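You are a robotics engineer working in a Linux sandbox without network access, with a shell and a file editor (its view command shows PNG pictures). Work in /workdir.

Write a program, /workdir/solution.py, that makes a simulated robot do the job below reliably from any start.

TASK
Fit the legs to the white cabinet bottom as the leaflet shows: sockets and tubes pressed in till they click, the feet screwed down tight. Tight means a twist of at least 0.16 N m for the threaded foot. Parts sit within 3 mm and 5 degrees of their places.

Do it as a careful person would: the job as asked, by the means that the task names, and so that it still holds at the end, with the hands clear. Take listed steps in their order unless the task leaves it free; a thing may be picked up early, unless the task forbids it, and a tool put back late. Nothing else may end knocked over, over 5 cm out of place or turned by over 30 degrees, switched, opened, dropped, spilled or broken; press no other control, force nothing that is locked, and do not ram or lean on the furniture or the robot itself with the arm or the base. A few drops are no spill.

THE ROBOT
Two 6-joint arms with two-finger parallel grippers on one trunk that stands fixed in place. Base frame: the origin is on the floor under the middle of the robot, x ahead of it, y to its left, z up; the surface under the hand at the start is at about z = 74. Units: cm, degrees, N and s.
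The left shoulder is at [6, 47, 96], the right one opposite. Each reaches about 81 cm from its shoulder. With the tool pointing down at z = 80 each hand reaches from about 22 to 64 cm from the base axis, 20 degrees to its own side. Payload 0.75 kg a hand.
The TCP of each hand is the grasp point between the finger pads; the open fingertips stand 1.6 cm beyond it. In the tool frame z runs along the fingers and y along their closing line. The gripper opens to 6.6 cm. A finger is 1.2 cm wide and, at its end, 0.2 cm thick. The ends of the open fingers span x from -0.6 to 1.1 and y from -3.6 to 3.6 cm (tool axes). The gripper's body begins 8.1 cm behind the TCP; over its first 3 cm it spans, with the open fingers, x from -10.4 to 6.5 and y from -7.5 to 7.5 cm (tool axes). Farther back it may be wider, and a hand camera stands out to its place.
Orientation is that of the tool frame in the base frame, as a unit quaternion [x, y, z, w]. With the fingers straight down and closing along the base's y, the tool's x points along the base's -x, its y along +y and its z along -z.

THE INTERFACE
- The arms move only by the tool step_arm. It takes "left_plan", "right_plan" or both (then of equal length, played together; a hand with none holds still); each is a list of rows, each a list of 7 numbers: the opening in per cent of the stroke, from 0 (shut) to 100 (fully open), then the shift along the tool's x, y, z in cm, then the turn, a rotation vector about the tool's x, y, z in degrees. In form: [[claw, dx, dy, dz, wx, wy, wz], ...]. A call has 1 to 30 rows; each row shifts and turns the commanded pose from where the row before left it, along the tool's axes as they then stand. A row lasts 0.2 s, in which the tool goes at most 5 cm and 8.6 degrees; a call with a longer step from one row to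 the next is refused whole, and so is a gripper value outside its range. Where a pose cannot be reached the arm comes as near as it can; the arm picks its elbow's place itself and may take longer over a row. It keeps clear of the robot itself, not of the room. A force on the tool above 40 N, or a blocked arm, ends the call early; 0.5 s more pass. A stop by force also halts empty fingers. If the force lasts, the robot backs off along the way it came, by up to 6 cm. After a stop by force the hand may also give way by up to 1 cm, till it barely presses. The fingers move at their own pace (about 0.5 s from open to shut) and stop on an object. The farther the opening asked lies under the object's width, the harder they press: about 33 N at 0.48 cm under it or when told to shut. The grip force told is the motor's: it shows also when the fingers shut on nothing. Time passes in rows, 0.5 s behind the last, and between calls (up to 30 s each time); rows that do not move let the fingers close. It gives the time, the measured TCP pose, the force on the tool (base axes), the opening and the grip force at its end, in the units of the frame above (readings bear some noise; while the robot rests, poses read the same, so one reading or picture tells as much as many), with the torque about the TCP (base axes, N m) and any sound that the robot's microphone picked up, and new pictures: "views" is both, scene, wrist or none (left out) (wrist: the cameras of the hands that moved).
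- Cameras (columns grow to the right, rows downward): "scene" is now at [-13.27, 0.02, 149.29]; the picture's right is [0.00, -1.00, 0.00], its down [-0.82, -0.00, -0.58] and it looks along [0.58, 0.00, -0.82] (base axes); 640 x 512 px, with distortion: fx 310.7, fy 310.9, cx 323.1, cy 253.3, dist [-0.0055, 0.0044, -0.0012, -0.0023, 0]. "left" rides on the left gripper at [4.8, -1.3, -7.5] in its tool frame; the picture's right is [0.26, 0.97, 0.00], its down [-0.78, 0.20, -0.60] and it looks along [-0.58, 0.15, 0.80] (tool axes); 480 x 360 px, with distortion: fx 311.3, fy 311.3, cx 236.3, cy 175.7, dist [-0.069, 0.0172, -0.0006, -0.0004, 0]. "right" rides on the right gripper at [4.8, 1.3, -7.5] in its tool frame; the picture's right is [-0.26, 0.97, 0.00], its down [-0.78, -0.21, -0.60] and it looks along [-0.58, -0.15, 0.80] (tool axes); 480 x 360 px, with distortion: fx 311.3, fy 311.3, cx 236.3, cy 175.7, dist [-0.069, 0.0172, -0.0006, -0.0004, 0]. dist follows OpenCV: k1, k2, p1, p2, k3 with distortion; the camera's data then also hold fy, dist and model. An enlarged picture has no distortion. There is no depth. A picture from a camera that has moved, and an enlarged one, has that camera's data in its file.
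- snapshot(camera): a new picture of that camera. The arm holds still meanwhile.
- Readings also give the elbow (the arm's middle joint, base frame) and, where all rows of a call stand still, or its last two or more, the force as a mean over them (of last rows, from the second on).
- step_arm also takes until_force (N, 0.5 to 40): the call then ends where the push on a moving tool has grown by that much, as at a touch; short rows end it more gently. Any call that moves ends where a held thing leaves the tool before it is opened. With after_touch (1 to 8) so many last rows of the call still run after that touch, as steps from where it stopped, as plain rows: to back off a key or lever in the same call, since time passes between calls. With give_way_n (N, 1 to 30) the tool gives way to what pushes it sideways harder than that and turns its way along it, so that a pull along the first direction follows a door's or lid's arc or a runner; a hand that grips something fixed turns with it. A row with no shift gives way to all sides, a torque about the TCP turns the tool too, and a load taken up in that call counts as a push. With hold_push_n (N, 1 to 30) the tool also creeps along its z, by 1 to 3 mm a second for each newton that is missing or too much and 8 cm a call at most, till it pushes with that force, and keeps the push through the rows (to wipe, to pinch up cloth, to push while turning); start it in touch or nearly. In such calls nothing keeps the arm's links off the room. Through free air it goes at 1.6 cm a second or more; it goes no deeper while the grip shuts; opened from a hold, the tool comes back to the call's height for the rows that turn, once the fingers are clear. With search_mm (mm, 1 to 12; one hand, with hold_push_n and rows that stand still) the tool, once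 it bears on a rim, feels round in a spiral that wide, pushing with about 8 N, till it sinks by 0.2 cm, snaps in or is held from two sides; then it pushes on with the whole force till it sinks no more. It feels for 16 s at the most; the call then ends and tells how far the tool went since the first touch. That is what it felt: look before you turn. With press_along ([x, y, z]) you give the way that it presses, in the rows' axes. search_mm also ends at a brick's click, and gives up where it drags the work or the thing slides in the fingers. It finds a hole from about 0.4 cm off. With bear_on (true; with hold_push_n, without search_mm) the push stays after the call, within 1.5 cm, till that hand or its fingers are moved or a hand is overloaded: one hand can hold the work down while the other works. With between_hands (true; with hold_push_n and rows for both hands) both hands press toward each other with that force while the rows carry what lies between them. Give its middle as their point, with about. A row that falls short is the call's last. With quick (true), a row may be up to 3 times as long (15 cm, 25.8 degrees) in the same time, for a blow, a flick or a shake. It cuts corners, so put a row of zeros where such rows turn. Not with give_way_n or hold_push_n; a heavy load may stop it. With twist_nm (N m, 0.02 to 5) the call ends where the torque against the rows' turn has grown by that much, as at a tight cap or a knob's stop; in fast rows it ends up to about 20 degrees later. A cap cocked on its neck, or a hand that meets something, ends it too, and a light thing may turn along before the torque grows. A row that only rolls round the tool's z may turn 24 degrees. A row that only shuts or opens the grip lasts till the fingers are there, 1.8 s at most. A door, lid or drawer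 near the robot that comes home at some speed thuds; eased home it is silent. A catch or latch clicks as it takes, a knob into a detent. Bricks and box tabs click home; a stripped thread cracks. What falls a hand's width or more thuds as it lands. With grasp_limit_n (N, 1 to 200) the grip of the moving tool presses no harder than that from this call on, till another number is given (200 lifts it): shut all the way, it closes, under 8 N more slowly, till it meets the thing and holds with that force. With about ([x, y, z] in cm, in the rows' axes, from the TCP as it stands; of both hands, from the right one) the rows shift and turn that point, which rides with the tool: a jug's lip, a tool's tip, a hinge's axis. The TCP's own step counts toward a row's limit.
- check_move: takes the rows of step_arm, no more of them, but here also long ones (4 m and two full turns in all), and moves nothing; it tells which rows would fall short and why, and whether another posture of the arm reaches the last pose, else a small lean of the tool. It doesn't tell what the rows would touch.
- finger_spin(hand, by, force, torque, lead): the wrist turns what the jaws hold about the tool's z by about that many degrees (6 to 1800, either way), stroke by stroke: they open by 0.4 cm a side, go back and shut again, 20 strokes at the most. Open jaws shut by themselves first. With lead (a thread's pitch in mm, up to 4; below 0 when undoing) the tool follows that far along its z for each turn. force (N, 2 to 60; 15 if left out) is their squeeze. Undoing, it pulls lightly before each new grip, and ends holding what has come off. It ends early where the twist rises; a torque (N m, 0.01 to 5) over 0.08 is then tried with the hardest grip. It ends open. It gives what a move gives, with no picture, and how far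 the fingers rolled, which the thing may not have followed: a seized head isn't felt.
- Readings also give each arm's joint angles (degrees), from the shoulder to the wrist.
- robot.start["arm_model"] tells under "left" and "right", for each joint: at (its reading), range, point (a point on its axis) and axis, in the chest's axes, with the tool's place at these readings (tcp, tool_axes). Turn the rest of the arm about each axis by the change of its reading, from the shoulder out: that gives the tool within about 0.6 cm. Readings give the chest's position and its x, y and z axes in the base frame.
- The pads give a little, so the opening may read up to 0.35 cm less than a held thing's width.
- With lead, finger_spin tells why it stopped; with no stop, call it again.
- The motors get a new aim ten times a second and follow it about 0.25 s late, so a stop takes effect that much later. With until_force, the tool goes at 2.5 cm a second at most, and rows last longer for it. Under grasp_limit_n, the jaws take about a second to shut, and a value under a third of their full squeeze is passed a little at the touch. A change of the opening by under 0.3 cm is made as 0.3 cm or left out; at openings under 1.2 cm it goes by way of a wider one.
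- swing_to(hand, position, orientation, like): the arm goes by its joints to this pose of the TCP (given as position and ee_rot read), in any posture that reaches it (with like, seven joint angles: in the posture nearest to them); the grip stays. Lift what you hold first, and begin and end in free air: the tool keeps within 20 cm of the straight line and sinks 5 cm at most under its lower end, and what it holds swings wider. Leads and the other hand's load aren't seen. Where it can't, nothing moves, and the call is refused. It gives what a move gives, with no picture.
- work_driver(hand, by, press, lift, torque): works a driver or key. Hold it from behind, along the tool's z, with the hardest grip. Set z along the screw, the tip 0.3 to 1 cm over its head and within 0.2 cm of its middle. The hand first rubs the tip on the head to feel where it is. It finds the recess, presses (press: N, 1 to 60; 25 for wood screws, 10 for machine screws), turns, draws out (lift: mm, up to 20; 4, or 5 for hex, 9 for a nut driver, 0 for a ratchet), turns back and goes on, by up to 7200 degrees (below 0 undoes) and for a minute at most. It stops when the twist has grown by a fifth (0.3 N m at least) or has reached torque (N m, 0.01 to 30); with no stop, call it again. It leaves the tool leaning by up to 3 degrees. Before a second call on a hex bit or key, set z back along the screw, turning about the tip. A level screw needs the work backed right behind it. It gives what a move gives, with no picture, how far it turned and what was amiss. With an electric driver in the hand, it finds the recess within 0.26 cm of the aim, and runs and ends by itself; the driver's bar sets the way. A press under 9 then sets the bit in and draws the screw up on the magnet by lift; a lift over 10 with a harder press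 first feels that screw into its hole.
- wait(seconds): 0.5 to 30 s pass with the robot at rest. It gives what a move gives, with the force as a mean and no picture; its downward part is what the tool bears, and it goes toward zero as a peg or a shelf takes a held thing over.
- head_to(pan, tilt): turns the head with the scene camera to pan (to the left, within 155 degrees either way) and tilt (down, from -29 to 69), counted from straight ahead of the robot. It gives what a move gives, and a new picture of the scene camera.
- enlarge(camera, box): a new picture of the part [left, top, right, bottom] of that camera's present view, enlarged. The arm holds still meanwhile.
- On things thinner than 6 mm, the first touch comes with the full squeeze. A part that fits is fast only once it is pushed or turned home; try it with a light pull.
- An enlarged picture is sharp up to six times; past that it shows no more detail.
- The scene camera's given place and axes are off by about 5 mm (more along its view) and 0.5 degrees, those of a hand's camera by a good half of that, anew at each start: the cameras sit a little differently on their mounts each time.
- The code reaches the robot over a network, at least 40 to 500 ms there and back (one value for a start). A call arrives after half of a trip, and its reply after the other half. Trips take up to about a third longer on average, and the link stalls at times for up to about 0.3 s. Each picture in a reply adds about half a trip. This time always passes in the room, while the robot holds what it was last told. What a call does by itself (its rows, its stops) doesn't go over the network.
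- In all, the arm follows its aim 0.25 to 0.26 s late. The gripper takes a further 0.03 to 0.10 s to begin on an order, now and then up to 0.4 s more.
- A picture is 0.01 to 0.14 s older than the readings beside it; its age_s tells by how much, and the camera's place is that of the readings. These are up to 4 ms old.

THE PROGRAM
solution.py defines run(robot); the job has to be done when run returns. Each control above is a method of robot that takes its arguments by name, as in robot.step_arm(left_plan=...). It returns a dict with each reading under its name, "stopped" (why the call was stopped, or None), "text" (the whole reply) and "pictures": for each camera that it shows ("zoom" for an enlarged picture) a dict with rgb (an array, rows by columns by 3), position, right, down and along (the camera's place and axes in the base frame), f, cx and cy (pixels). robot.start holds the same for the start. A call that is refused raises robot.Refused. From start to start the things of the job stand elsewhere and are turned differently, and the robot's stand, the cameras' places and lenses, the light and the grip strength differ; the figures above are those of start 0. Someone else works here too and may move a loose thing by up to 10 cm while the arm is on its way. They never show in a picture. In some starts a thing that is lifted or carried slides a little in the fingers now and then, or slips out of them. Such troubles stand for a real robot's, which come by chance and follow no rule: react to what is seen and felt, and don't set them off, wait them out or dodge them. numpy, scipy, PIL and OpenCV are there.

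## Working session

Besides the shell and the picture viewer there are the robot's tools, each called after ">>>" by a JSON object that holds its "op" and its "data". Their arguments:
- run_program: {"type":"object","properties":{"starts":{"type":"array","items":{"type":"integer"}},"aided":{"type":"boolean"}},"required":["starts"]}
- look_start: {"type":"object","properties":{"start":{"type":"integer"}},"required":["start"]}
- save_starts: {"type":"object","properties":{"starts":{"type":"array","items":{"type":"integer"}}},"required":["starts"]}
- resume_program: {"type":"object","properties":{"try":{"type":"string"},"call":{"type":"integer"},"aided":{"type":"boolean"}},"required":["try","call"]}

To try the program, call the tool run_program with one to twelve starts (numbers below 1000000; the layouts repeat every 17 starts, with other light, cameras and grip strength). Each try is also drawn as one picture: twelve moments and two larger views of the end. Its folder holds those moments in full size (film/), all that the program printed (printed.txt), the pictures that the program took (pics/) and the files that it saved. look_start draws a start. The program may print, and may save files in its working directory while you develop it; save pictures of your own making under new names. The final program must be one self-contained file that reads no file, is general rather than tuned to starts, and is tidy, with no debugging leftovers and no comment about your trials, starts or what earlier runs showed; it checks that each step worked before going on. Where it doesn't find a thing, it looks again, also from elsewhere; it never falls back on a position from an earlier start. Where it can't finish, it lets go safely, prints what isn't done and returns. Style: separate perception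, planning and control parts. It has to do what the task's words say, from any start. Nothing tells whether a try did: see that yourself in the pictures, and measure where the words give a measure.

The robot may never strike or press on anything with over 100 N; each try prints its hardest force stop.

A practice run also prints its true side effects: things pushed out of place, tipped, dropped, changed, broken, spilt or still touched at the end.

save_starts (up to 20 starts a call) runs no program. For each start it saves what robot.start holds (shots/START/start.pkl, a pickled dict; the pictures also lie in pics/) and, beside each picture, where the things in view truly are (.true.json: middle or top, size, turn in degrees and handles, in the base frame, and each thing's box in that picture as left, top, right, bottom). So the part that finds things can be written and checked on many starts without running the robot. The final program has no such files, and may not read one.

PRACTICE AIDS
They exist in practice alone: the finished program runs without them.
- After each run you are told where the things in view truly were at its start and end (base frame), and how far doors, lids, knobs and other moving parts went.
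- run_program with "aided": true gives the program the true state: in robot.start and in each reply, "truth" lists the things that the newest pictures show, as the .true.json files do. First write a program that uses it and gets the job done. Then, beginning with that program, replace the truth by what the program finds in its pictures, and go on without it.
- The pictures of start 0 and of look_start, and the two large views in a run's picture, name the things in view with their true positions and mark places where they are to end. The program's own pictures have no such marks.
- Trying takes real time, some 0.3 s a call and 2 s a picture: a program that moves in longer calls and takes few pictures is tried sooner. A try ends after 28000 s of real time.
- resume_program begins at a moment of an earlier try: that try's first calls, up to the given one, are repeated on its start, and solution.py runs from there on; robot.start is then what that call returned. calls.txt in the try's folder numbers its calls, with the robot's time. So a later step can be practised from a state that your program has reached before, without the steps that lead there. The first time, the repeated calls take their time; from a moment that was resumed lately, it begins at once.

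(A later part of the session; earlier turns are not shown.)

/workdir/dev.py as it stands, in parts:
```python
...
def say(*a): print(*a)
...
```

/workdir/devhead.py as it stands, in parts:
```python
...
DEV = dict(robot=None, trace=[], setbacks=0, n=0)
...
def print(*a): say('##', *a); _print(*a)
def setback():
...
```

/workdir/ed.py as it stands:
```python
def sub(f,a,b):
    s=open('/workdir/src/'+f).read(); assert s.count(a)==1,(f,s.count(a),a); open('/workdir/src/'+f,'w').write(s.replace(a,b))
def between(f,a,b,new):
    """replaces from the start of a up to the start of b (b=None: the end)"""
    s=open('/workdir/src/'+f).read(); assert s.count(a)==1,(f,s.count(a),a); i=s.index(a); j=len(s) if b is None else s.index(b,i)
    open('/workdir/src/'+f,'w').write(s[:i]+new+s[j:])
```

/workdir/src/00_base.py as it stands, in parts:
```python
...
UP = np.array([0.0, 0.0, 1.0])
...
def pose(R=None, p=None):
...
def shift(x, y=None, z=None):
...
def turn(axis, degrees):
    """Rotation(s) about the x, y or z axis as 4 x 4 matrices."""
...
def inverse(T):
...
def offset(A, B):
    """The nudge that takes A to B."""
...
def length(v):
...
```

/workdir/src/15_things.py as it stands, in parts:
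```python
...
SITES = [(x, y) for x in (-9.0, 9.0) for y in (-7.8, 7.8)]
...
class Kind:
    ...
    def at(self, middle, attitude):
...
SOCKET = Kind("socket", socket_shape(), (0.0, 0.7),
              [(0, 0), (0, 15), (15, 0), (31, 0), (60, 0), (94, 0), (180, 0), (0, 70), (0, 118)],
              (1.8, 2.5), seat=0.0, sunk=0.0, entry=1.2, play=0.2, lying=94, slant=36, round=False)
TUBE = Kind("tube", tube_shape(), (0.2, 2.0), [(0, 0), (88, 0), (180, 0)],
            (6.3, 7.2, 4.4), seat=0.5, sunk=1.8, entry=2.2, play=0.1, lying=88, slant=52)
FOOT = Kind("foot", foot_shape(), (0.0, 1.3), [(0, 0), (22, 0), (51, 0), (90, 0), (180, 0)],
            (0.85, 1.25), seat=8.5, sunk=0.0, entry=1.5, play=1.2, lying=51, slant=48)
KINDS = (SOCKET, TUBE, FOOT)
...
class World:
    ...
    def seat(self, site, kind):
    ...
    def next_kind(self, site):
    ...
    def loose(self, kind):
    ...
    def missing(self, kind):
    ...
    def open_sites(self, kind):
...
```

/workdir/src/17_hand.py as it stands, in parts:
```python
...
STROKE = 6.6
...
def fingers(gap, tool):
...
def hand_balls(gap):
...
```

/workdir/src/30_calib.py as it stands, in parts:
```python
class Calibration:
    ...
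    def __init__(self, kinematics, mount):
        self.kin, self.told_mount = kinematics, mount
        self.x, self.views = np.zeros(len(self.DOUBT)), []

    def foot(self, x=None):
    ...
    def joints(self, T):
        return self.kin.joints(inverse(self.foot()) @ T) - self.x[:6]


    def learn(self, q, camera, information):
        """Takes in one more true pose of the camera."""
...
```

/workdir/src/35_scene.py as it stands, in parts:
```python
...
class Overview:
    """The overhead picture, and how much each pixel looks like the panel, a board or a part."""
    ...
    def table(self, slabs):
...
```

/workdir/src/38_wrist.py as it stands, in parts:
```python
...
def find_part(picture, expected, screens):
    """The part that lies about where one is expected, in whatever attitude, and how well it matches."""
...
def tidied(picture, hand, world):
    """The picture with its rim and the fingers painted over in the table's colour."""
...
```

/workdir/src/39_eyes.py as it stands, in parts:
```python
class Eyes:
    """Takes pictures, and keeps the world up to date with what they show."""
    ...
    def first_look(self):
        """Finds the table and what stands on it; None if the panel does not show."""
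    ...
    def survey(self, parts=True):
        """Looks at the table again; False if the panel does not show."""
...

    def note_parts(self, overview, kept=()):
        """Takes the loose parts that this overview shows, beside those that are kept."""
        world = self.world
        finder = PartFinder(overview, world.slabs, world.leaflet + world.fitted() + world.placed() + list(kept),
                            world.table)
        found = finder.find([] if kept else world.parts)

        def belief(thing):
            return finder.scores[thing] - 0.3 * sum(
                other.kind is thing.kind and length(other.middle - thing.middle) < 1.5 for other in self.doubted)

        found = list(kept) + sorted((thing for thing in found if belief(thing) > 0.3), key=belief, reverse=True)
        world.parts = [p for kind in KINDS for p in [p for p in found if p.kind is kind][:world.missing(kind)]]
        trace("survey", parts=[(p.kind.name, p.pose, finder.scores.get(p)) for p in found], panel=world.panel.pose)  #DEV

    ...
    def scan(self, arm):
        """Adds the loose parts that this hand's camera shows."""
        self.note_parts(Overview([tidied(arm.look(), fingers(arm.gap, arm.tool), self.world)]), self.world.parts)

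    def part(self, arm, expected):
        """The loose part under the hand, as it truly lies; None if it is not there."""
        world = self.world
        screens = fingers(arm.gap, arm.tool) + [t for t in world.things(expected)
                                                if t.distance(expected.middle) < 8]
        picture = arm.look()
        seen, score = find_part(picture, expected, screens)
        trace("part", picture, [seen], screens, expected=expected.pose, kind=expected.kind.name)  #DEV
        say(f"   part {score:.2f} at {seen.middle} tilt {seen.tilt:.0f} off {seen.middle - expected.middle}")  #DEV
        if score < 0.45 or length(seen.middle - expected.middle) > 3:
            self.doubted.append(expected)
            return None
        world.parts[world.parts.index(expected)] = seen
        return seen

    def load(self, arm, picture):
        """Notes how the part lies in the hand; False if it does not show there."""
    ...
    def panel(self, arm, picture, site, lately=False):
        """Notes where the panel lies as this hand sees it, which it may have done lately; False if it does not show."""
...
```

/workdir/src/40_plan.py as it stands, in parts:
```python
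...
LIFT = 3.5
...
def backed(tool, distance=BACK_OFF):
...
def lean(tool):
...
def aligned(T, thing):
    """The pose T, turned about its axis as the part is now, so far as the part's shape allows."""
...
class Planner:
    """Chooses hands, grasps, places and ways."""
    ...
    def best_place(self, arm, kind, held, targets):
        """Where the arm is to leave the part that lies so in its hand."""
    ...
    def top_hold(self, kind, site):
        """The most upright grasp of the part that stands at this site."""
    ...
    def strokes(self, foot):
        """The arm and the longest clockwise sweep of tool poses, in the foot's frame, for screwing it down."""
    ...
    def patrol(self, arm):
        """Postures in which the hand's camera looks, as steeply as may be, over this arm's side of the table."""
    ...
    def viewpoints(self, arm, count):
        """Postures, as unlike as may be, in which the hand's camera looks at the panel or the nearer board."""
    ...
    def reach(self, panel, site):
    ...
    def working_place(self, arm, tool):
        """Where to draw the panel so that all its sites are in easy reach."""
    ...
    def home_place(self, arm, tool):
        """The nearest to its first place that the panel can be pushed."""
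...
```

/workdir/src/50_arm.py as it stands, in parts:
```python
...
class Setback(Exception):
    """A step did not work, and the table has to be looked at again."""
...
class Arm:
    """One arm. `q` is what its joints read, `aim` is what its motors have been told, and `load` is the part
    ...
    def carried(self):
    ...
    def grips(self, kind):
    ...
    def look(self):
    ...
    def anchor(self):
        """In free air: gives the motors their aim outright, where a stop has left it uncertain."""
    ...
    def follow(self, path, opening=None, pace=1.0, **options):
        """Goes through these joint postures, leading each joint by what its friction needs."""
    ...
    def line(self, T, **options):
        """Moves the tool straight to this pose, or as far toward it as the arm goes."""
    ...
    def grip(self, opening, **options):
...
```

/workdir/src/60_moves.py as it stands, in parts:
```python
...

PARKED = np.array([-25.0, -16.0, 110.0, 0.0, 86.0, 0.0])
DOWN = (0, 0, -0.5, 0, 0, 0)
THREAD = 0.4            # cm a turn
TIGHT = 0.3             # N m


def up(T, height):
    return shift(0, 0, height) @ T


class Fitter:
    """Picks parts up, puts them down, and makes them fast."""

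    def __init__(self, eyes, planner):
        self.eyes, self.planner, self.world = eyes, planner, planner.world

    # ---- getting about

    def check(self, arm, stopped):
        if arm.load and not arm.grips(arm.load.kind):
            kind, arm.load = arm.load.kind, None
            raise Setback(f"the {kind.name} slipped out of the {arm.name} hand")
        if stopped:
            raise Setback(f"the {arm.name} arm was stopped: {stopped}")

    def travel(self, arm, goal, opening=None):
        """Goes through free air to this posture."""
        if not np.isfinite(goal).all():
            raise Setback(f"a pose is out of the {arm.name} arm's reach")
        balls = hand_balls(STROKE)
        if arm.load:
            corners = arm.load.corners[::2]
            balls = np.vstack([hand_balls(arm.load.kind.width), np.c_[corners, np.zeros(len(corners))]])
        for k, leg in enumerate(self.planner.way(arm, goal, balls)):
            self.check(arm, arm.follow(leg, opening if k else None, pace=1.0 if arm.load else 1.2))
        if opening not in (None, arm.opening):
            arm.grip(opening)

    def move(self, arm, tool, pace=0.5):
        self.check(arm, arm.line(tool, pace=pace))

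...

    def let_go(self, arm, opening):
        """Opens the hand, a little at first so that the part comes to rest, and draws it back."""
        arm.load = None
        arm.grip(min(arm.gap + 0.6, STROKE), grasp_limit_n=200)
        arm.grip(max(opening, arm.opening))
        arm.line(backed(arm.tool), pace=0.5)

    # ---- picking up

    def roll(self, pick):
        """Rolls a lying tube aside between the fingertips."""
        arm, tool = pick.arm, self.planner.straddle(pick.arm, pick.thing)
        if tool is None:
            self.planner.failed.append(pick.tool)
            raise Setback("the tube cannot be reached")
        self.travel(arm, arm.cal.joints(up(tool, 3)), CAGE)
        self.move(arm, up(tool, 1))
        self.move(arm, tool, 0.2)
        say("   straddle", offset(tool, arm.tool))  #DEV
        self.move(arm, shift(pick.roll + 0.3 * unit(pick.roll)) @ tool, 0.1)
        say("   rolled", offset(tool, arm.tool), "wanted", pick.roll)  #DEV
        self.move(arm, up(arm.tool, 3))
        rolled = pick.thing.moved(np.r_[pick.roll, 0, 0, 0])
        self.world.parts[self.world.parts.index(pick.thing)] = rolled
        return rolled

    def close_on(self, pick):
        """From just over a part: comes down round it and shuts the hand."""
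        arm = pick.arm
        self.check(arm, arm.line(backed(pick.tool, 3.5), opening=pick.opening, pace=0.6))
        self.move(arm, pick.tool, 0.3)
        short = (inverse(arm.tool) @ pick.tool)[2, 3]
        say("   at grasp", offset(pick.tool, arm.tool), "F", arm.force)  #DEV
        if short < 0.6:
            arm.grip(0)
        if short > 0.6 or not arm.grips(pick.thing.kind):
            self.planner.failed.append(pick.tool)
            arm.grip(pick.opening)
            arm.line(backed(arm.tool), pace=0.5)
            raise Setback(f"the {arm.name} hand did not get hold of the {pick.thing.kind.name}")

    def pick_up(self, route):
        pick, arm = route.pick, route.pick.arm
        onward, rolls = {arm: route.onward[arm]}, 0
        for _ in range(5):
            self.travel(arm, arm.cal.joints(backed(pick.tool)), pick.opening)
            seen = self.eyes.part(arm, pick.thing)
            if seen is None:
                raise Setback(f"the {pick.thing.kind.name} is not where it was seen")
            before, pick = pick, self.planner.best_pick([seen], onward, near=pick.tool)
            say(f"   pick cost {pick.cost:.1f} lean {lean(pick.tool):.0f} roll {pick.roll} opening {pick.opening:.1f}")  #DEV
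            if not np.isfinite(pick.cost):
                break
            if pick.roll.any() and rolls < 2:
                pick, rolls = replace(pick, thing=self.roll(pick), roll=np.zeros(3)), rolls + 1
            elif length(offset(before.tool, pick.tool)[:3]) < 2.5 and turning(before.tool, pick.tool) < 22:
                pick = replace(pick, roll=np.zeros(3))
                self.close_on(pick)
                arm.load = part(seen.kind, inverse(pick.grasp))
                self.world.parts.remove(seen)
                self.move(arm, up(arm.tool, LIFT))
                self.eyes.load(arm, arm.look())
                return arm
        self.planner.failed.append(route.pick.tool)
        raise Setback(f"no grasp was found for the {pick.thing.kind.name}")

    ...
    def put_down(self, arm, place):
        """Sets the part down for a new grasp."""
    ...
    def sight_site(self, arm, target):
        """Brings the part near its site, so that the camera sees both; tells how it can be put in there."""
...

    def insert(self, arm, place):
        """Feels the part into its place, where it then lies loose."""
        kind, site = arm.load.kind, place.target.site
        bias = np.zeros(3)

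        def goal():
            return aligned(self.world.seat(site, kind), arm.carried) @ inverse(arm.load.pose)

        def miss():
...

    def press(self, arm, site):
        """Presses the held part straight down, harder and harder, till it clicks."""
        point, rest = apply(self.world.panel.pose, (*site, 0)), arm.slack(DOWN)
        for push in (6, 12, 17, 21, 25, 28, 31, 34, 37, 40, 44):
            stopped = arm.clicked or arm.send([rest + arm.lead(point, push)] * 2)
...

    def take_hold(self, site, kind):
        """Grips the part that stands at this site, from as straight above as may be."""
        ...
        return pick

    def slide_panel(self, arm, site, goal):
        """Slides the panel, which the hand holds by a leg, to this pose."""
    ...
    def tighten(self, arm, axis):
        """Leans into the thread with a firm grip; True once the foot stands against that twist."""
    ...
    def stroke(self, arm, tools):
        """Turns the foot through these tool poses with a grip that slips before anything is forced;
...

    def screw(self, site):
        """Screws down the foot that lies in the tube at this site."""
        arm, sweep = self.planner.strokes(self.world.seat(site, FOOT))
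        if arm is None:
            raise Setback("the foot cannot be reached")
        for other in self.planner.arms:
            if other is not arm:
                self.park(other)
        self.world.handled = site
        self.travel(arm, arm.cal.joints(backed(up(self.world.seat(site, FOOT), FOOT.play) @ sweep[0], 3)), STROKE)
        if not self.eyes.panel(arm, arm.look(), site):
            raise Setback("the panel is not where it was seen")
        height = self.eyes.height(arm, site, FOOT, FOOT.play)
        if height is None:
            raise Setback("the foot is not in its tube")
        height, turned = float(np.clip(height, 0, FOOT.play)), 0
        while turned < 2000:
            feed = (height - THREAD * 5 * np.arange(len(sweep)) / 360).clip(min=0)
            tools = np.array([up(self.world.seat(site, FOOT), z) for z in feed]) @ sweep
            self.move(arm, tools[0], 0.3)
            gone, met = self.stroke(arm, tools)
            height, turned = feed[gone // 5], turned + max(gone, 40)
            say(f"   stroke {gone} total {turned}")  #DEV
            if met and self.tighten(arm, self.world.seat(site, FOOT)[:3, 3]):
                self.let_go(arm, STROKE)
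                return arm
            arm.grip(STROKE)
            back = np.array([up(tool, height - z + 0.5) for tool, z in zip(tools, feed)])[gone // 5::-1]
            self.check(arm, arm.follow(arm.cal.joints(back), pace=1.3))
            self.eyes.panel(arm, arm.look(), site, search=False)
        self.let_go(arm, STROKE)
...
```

View /workdir/v/a.png

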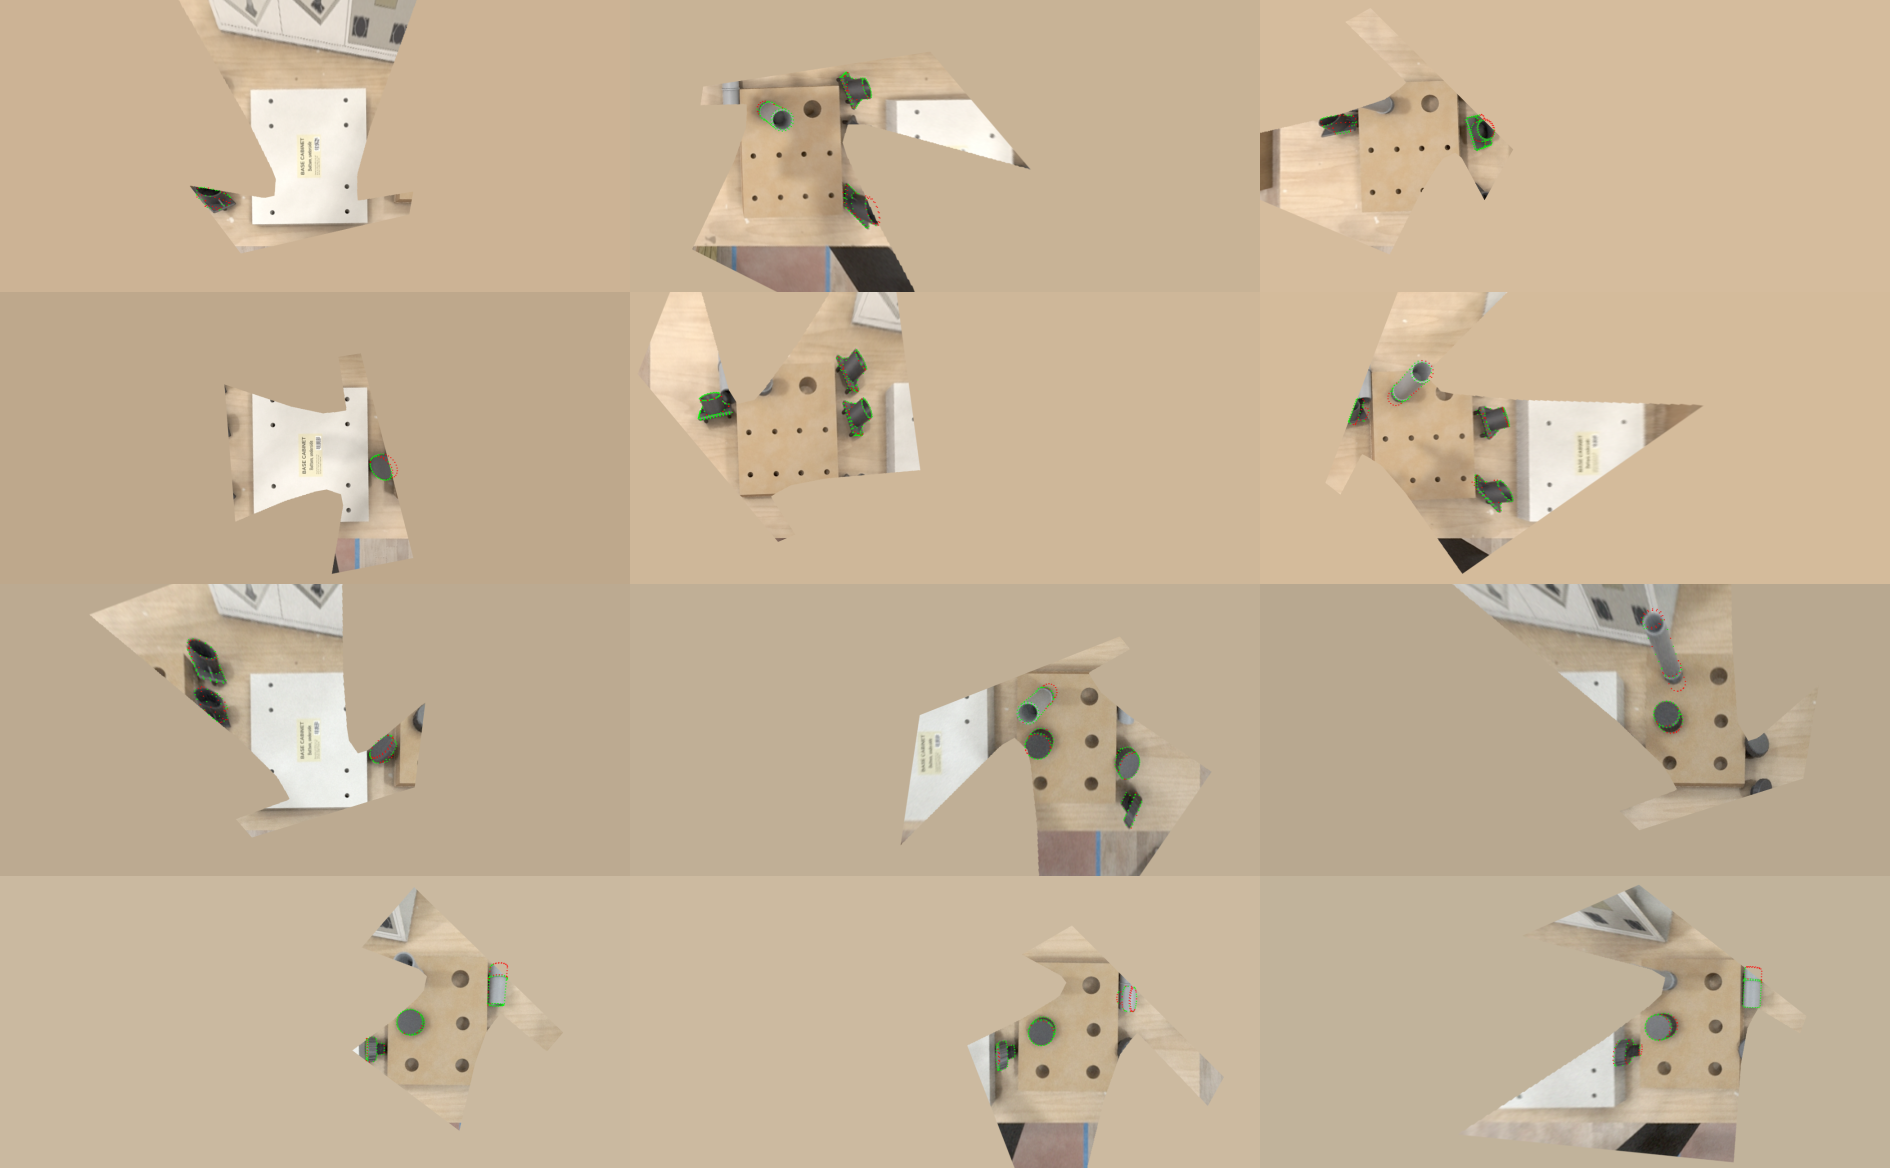

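```bash
cd /workdir && python3 - <<'E'
from ed import *
sub('39_eyes.py','def note_parts(self, overview, kept=()):','def note_parts(self, overview, kept=(), least=0.3):')
sub('39_eyes.py','if belief(thing) > 0.3)','if belief(thing) > least)')
sub('39_eyes.py','''        self.note_parts(Overview([tidied(arm.look(), fingers(arm.gap, arm.tool), self.world)]), self.world.parts)
''','''        picture = tidied(arm.look(), fingers(arm.gap, arm.tool), self.world)
        self.note_parts(Overview([picture]), self.world.parts, 0.8)
''')
sub('39_eyes.py','''        seen, score = find_part(picture, expected, screens)
''','''        seen, score = find_part(picture, expected, screens)
        for kind in KINDS if score < 0.55 else ():
            other, better = find_part(picture, kind.at(expected.middle, expected.pose), screens)
            if better > max(score + 0.1, 0.55) and len(world.loose(kind)) < world.missing(kind):
                seen, score = other, better
''')
between('60_moves.py','PARKED =','    # ---- picking up','''PARKED = np.array([-25.0, -16.0, 110.0, 0.0, 86.0, 0.0])
DOWN = (0, 0, -0.5, 0, 0, 0)
THREAD = 0.4            # cm a turn
TIGHT = 0.3             # N m

# Where a part is tried till it goes in, from its place as it is seen: how far, and which way.
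TRIES = [(0, 0), (0, 0), (0.15, 0), (0.15, 120), (0.15, 240), (0, 0), (0.15, 60), (0.15, 180), (0.15, 300),
         (0.3, 30), (0.3, 150), (0.3, 270)]


def up(T, height):
    return shift(0, 0, height) @ T


class Fitter:
    """Picks parts up, puts them down, and makes them fast."""

    def __init__(self, eyes, planner):
        self.eyes, self.planner, self.world = eyes, planner, planner.world

    # ---- getting about

    def check(self, arm, stopped):
        if arm.load and not arm.grips(arm.load.kind):
            kind, arm.load = arm.load.kind, None
            raise Setback(f"the {kind.name} slipped out of the {arm.name} hand")
        if stopped:
            raise Setback(f"the {arm.name} arm was stopped: {stopped}")

    def travel(self, arm, goal, opening=None):
        """Goes through free air to this posture."""
        if not np.isfinite(goal).all():
            raise Setback(f"a pose is out of the {arm.name} arm's reach")
        balls = hand_balls(STROKE)
        if arm.load:
            corners = arm.load.corners[::2]
            balls = np.vstack([hand_balls(arm.load.kind.width), np.c_[corners, np.zeros(len(corners))]])
        if arm.adrift:
            self.retreat(arm, up(arm.tool, 3))
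            arm.anchor()
        for k, leg in enumerate(self.planner.way(arm, goal, balls)):
            self.check(arm, arm.follow(leg, opening if k else None, pace=1.0 if arm.load else 1.2))
        if opening not in (None, arm.opening):
            arm.grip(opening)

    def move(self, arm, tool, pace=0.5):
        self.check(arm, arm.line(tool, pace=pace))

    def retreat(self, arm, tool, pace=0.5):
        """Moves away from the work, and more slowly if the joints' friction sets off a stop."""
        self.check(arm, arm.line(tool, pace=pace) and arm.line(tool, pace=0.15))

    def park(self, arm):
        if arm.adrift or np.abs(arm.q - PARKED).max() > 4:
            self.travel(arm, PARKED)
            arm.anchor()

    def let_go(self, arm, opening):
        """Opens the hand, a little at first so that the part comes to rest, and draws it back."""
        arm.load = None
        arm.grip(min(arm.gap + 0.6, STROKE), grasp_limit_n=200)
        arm.grip(max(opening, arm.opening))
        self.retreat(arm, backed(arm.tool))

''')
between('60_moves.py','    def close_on(','    def pick_up(','''    def close_on(self, pick):
        """From just over a part: comes down round it and shuts the hand."""
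        arm = pick.arm
        stopped = arm.line(backed(pick.tool, 3.5), opening=pick.opening, pace=0.6) or arm.line(pick.tool, pace=0.3)
        if not stopped and length(offset(pick.tool, arm.tool)[:3]) > 0.3:
            stopped = arm.line(shift(offset(arm.tool, pick.tool)[:3].clip(-0.3, 0.3)) @ pick.tool, pace=0.3)
        say("   at grasp", offset(pick.tool, arm.tool), "F", arm.force)  #DEV
        arrived = not stopped and (inverse(arm.tool) @ pick.tool)[2, 3] < 0.5
        if not arrived or arm.grip(0) or not arm.grips(pick.thing.kind):
            self.planner.failed.append(pick.tool)
            arm.grip(pick.opening)
            self.retreat(arm, backed(arm.tool))
            raise Setback(f"the {arm.name} hand did not get hold of the {pick.thing.kind.name}")

''')
sub('60_moves.py','''            if seen is None:
                raise Setback(f"the {pick.thing.kind.name} is not where it was seen")
''','''            if seen is None or seen.kind is not pick.thing.kind:
                raise Setback(f"the {pick.thing.kind.name} is not where it was seen")
''')
sub('60_moves.py','''                self.move(arm, up(arm.tool, LIFT))
''','''                self.retreat(arm, up(arm.tool, LIFT))
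''')
sub('60_moves.py','''        self.move(arm, up(arm.tool, 3))
''','''        self.retreat(arm, up(arm.tool, 3))
''')
between('60_moves.py','    def insert(','    def press(','''    def close_in(self, arm, tool, height, bias):
        """Lets the load down in short steps till it hangs at this height over where it is with this tool pose;
        tells by how much the aim has to be off for that."""
        def miss():
            return ((arm.tool - tool) @ arm.load.pose)[:3, 3]

        for _ in range(9):
            over = miss()[2] - height
            if over < 0.16:
                break
            wanted = height + over * (0.55 if length(miss()[:2]) < 0.1 or over > 0.6 else 0.75) - 0.05
            self.move(arm, shift(bias) @ up(tool, wanted), 0.15)
            bias = bias - 0.6 * (miss() - wanted * UP).clip(-0.25, 0.25)
            say("     down", miss(), "bias", bias)  #DEV
        return bias

    def insert(self, arm, place):
        """Feels the part into its place, where it then lies loose."""
        kind, site, bias = arm.load.kind, place.target.site, np.zeros(3)
        depth = kind.entry - kind.play

        def miss():
            return arm.carried.pose[:3, 3] - self.world.seat(site, kind)[:3, 3]

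        self.travel(arm, arm.cal.joints(up(place.pose @ inverse(arm.load.pose), kind.entry + 1.5)))
        self.world.handled = site
        for distance, way in TRIES:
            picture = arm.look()
            self.eyes.load(arm, picture)
            if not self.eyes.panel(arm, picture, site, lately=True):
                raise Setback("the panel is not where it was seen")
            tool = aligned(self.world.seat(site, kind), arm.carried) @ inverse(arm.load.pose)
            tool = shift(distance * turn("z", way)[:3, 0]) @ tool
            bias = self.close_in(arm, tool, kind.entry, bias * (1, 1, 0))
            say("   near", miss())  #DEV
            self.move(arm, shift(bias) @ up(tool, kind.entry - min(0.65, depth + 0.25)), 0.12)
            say("   probe", miss(), "F", arm.force)  #DEV
            if miss()[2] < kind.entry - min(0.28, 0.6 * depth):
                if miss()[2] > kind.play + 0.15:
                    self.move(arm, up(arm.tool, kind.play - miss()[2] - 0.1), 0.2)
                say("   in", miss(), "F", arm.force)  #DEV
                return
            self.retreat(arm, up(arm.tool, kind.entry + 1.1 - miss()[2]), 0.3)
            if arm.adrift:
                arm.anchor()
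        raise Setback(f"the {kind.name} did not go in")

''')
between('60_moves.py','    def take_hold(','    def slide_panel(','''    def inspect(self, arm, goal, opening, site, kind):
        """Brings one hand over a site, and tells how high over its seat the part there stands; None if it does not."""
        for other in self.planner.arms:
            if other is not arm:
                self.park(other)
        self.travel(arm, arm.cal.joints(goal), opening)
        picture = arm.look()
        if not self.eyes.panel(arm, picture, site):
            raise Setback("the panel is not where it was seen")
        return self.eyes.height(arm, picture, site, kind)

    def take_hold(self, site, kind):
        """Grips the part that stands at this site, from as straight above as may be; None if it does not stand there."""
        pick = self.planner.top_hold(kind, site)
        if not np.isfinite(pick.cost):
            raise Setback(f"the {kind.name} cannot be reached")
        height = self.inspect(pick.arm, backed(pick.tool), pick.opening, site, kind)
        if height is None:
            return None
        pick = replace(pick, thing=part(kind, up(self.world.seat(site, kind), np.clip(height, 0, kind.entry))))
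        self.close_on(pick)
        self.world.handled = site
        return pick

''')
between('60_moves.py','    def screw(',None,'''    def screw(self, site):
        """Screws down the foot that lies in the tube at this site; False if it does not lie there."""
        arm, sweep = self.planner.strokes(self.world.seat(site, FOOT))
        if arm is None:
            raise Setback("the foot cannot be reached")
        height = self.inspect(arm, backed(up(self.world.seat(site, FOOT), FOOT.play) @ sweep[0], 3), STROKE, site, FOOT)
        if height is None:
            return False
        self.world.handled = site
        height, turned = float(np.clip(height, 0, FOOT.play)), 0
        while turned < 2000:
            feed = (height - THREAD * 5 * np.arange(len(sweep)) / 360).clip(min=0)
            tools = np.array([up(self.world.seat(site, FOOT), z) for z in feed]) @ sweep
            self.move(arm, tools[0], 0.3)
            gone, met = self.stroke(arm, tools)
            height, turned = feed[gone // 5], turned + max(gone, 40)
            say(f"   stroke {gone} total {turned}")  #DEV
            if met and self.tighten(arm, self.world.seat(site, FOOT)[:3, 3]):
                self.let_go(arm, STROKE)
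                picture = arm.look(); self.eyes.panel(arm, picture, site), self.eyes.height(arm, picture, site, FOOT)  #DEV
                return True
            arm.grip(STROKE)
            back = np.array([up(tool, height - z + 0.5) for tool, z in zip(tools, feed)])[gone // 5::-1]
            self.check(arm, arm.follow(arm.cal.joints(back), pace=1.3))
            if arm.adrift:
                arm.anchor()
            self.eyes.panel(arm, arm.look(), site, lately=True)
        self.let_go(arm, STROKE)
        raise Setback("the foot does not get tight")
''')
E
cat > src/70_job.py <<'E'
# ======================================================================================
# Control: the job
# ======================================================================================


class Job:
    ROUNDS = 30         # at most, for each kind of part

    def __init__(self, robot):
        self.robot = robot
        self.arms = [Arm(robot, name) for name in ("left", "right")]
        self.eyes = Eyes(robot)
        self.world = self.planner = self.fitter = None

    def attempt(self, step, *arguments):
        """Whether the step went through without a setback."""
        try:
            step(*arguments)
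        except (Setback, self.robot.Refused) as why:
            print(why)
            setback()  #DEV
            return False
        return True

    # ---- getting ready

    def prepare(self):
        """Finds the things and calibrates the arms; False if that does not work."""
        for arm in self.arms:
            arm.follow([PARKED], pace=1.3)
            arm.anchor()
        self.world = self.eyes.first_look()
        if self.world is None:
            return False
        self.planner = Planner(self.world, self.arms)
        self.fitter = Fitter(self.eyes, self.planner)
        return all(any(self.attempt(self.calibrate, arm) for _ in range(4)) for arm in self.arms)

    def calibrate(self, arm):
        before = self.world.slabs
        arm.cal.forget()
        for q in self.planner.viewpoints(arm, 9):
            self.fitter.travel(arm, q)
            self.eyes.calibrate(arm)
        self.fitter.park(arm)
        self.eyes.survey()
        say(arm.name, "cal", arm.cal.x)  #DEV
        if any(length(a.middle - b.middle) > 0.3 for a, b in zip(before, self.world.slabs)):
            raise Setback(f"things were moved while the {arm.name} hand looked round")
        if len(arm.cal.views) < 6:
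            raise Setback(f"the {arm.name} hand saw too little")

    # ---- bringing parts

    def search(self, kind):
        """Looks for a part that the scene camera does not show: in the open sites, then all over the table."""
        world = self.world
        for site in world.open_sites(kind):
            pick = self.planner.top_hold(kind, site)
            if np.isfinite(pick.cost) and self.fitter.inspect(pick.arm, backed(pick.tool), STROKE, site, kind) is not None:
                world.pending = site
                return
        self.eyes.doubted.clear()
        for arm in self.arms:
            self.clear_hands()
            for q in self.planner.patrol(arm):
                self.fitter.travel(arm, q, STROKE)
                self.eyes.scan(arm)
                if world.loose(kind):
                    self.clear_hands()
                    return self.bring(kind)
        raise Setback(f"no loose {kind.name} is seen")

    def next_site(self, kind):
        """The far sites come first, so that no leg stands in the way; but the very first and last are near ones."""
        world, sites = self.world, self.world.open_sites(kind)
        if kind is SOCKET and len(sites) == len(SITES):
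            return min(sites, key=lambda site: self.planner.route(world.loose(kind), site).pick.cost
                       + self.planner.reach(world.panel.pose, site).min() / 5)
        if kind is FOOT and len(sites) > 1:
            sites.remove(min(sites, key=lambda site: self.planner.reach(world.home, site).min()))
        return max(sites, key=lambda site: self.planner.reach(world.panel.pose, site).min())

    def bring(self, kind):
        """Takes one part one step nearer to its place."""
        world, fitter = self.world, self.fitter
        site = self.next_site(kind)
        in_the_way = [p for p in world.parts if length((p.middle - world.seat(site, kind)[:3, 3])[:2]) < 5.5]
        if in_the_way and in_the_way[0].kind is not kind:
            route = self.planner.route(in_the_way[:1])
        else:
            route = self.planner.route(in_the_way[:1] or world.loose(kind), site)
        pick = route.pick
        say(f"{kind.name} at {pick.thing.middle} tilt {pick.thing.tilt:.0f} to {site} by {pick.arm.name} cost {pick.cost:.1f}")  #DEV
        if not np.isfinite(pick.cost):
            raise Setback(f"no {kind.name} can be brought to its place")
        arm = fitter.pick_up(route)
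        place = self.planner.best_place(arm, arm.load.kind, arm.load.pose, route.targets)
        if place.target and place.target.site:
            place = fitter.sight_site(arm, place.target)
        if not np.isfinite(place.cost):
            raise Setback(f"the {kind.name} cannot be put in as it is held")
        say(f"   place {place.target.site or place.pose[:3, 3]} cost {place.cost:.1f}")  #DEV
        if place.target.site is None:
            return fitter.put_down(arm, place)
        self.eyes.clicked = arm.clicked = False
        fitter.insert(arm, place)
        world.pending, arm.load = site, None
        slanted = lean(arm.tool) > max(25, lean(self.planner.top_hold(kind, site).tool) + 10)
        if kind is FOOT or (slanted and not arm.clicked):
            fitter.let_go(arm, place.opening)
            self.fasten()
        else:
            self.press_home(arm, place.opening)

    # ---- making them fast

    def note_fast(self):
        world = self.world
        kind = world.next_kind(world.pending)
        world.legs[world.pending].append(kind)
        world.pending = None
        print(f"{kind.name} {len(SITES) - world.missing(kind)} is fast")

    def press_home(self, arm, opening):
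        world, site = self.world, self.world.pending
        kind, tool = world.next_kind(site), arm.tool
        if not self.fitter.press(arm, site):
            self.planner.failed.append(tool)
            self.fitter.let_go(arm, opening)
            raise Setback(f"the {kind.name} did not click")
        self.note_fast()
        if kind is SOCKET and world.missing(kind) == len(SITES) - 1:
            self.fitter.slide_panel(arm, site, self.planner.working_place(arm, arm.tool))
        self.fitter.let_go(arm, opening)
        picture = arm.look(); self.eyes.panel(arm, picture, site), self.eyes.height(arm, picture, site, kind)  #DEV

    def fasten(self):
        """Makes the pending part fast."""
        world, site = self.world, self.world.pending
        kind = world.next_kind(site)
        if kind is FOOT:
            if self.fitter.screw(site):
                return self.note_fast()
        else:
            pick = self.fitter.take_hold(site, kind)
            if pick:
                return self.press_home(pick.arm, pick.opening)
        world.pending = None
        raise Setback(f"the {kind.name} is not in its place")

    def put_panel_back(self):
        """Pushes the panel, by the tube that has no foot yet, to where it lay."""
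        site = self.world.open_sites(FOOT)[0]
        pick = self.fitter.take_hold(site, TUBE)
        if pick is None:
            raise Setback("the tube is not where it was seen")
        self.fitter.slide_panel(pick.arm, site, self.planner.home_place(pick.arm, pick.arm.tool))
        self.fitter.let_go(pick.arm, pick.opening)

    # ---- the whole

    def clear_hand(self, arm):
        """Sets down what the hand holds, and takes it away from the table."""
        if arm.load:
            kind = arm.load.kind
            stages = self.planner.stages(kind, [], False) + self.planner.stages(kind, [], True)
            place = self.planner.best_place(arm, kind, arm.load.pose, stages)
            if place.target:
                self.fitter.put_down(arm, place)
        if arm.opening == 0 and arm.gap > 1:
            self.fitter.let_go(arm, min(arm.gap + 1.5, STROKE))
        self.fitter.park(arm)

    def clear_hands(self):
        for arm in self.arms:
            any(self.attempt(self.clear_hand, arm) for _ in range(3))

    def do(self, kind):
        """Fits all the parts of one kind; False if that did not work."""
        world, pushes, searches = self.world, 0, 0
        for _ in range(self.ROUNDS):
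            astray = length(world.panel.middle - world.home[:3, 3]) > 3
            if world.pending:
                self.attempt(self.fasten)
            elif not world.missing(kind) or searches > 4:
                break
            elif kind is FOOT and world.missing(kind) == 1 and astray and pushes < 3:
                pushes += 1
                self.attempt(self.put_panel_back)
            elif world.loose(kind):
                self.attempt(self.bring, kind)
            else:
                searches += 1
                self.attempt(self.search, kind)
            self.clear_hands()
            self.eyes.survey()
        return not world.missing(kind)


def run(robot):
    job = Job(robot)
    if not job.prepare():
        print("not done: no part is fitted, since the cabinet bottom could not be made out")
    elif all(job.do(kind) for kind in KINDS):
        print("all four legs are fitted")
    else:
        for kind in KINDS:
            print(f"not done: {job.world.missing(kind)} of the {len(SITES)} {kind.name} parts")
E
python3 - <<'E'
from ed import *
sub('70_job.py','''        self.eyes.clicked = arm.clicked = False
''','''        for hand in self.arms:
            hand.clicked = False
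''')
sub('30_calib.py','''        self.x, self.views = np.zeros(len(self.DOUBT)), []
''','''        self.forget()

    def forget(self):
        self.x, self.views = np.zeros(len(self.DOUBT)), []
''')
sub('30_calib.py','''self.x[:6]


    def learn''','''self.x[:6]

    def learn''')
E
cat t.py t2.py
```

```text
from dev import *
ims=[]
for d in [RUNS[int(a)] for a in sys.argv[1:]]:
    tr=all_truth(d); O,P,B,tiles=first_look(d); V=O.picture
    k=[k for k in tr if 'drilled' in k['name']][0]; fix=shift(*k['centre'][:2],75.8)@turn('z',heading(P.pose[:3,0])-wrap(heading(P.pose[:3,0])-k['yaw'],180))@inverse(P.pose)
    t0=time.time(); tab=O.table([P]+B); lf=O.leaflet(P)
    F=PartFinder(O,[P]+B,lf,tab); parts=F.find(); sc=F.scores
    print(d[-2:],len(B),np.round([e[1] for e in tab.edges],1),len(parts),round(time.time()-t0,1),'min',round(min(sc.values()),2))
    for t in parts:
        m=apply(fix,t.middle); k=min((k for k in tr if k['size'][0]<10),key=lambda k:length(m-k['centre']))
        e=m-k['centre']; bad=length(e)>.55 or abs(t.tilt-k['tilt'])>8 or not k['name'].endswith(t.kind.name)
        if bad: print('   ',t.kind.name,round(sc[t],2),m,e,round(t.tilt),k['tilt'],k['name'],'BAD' if bad else '')
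    im=draw(V,[sight_of(V,t,lambda x:x,spacing=3) for t in parts],np.zeros(6),1,.7)
    for l in lf: cv2.polylines(im,[cv2.convexHull(V.project(l.corners).astype(np.int32))],True,(0,0,255),2)
    for n,dd in tab.edges:
        a=np.cross(n,UP); cv2.line(im,*V.project(np.array([n*dd+s*a*90+74*UP for s in(-1,1)])).astype(int).tolist(),(0,0,255),1)
    cv2.imwrite(f'v/s{d[-2:]}.png',im[...,::-1])
from dev import *
for d in [RUNS[int(a)] for a in sys.argv[1:]]:
    W,arms=offline(d); PL=Planner(W,arms); t0=time.time(); out=[]
    W.parts=[p for k in KINDS for p in W.loose(k)[:4]]
    for kind in KINDS:
        for n in range(4):
            sites=sorted(W.open_sites(kind),key=lambda s:-PL.reach(W.panel.pose,s).min())
            cands=W.loose(kind)
            if kind is SOCKET and n==0: sites=sorted(sites,key=lambda s:PL.reach(W.panel.pose,s)[0])
            site=sites[0]; s=''
            for hop in range(4):
                R=PL.route(cands,site); pk=R.pick
                if not np.isfinite(pk.cost):
                    s+='FAIL'+str([(c.middle.round(1).tolist(),int(c.tilt)) for c in cands])+str(PL.reach(W.panel.pose,site).round()); W.legs[site].append(kind); W.parts.remove(cands[0]); break
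                pk.arm.q=pk.arm.cal.joints(pk.tool)
                if pk.roll.any(): s+=f'R{length(pk.roll):.1f}'+('!' if PL.straddle(pk.arm,pk.thing) is None else '')
                W.parts.remove(pk.thing)
                pl=PL.best_place(pk.arm,kind,inverse(pk.grasp),R.targets); T=pl.pose
                s+=f"{pk.arm.name[0]}{pk.cost:.0f}({lean(pk.tool):.0f}>{lean(T@pk.grasp):.0f}{'n' if pk.opening<openings(kind)[0] else ''})"
                if pl.target.site:
                    W.legs[site].append(kind)
                    if kind is SOCKET and n==0:
                        P0=W.panel.pose; W.panel=Thing(PANEL,PL.working_place(pk.arm,T@pk.grasp)); s+=f" drag{offset(P0,W.panel.pose)[[0,1,5]].round()} {[int(PL.reach(W.panel.pose,s).min()) for s in SITES]}"
                    if kind is FOOT:
                        a,sw=PL.strokes(W.seat(site,FOOT)); s+=f"[{5*len(sw)},{lean(sw[0]):.0f}]"
                    break
                W.parts.append(part(kind,T)); cands=W.parts[-1:]; s+='L' if cands[0].tilt>5 else 'U'
            else: s+='LOOP'; W.legs[site].append(kind); W.parts.remove(cands[0])
            out.append(s)
    print(d[-2:],round(time.time()-t0),' '.join(out),flush=True)
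```

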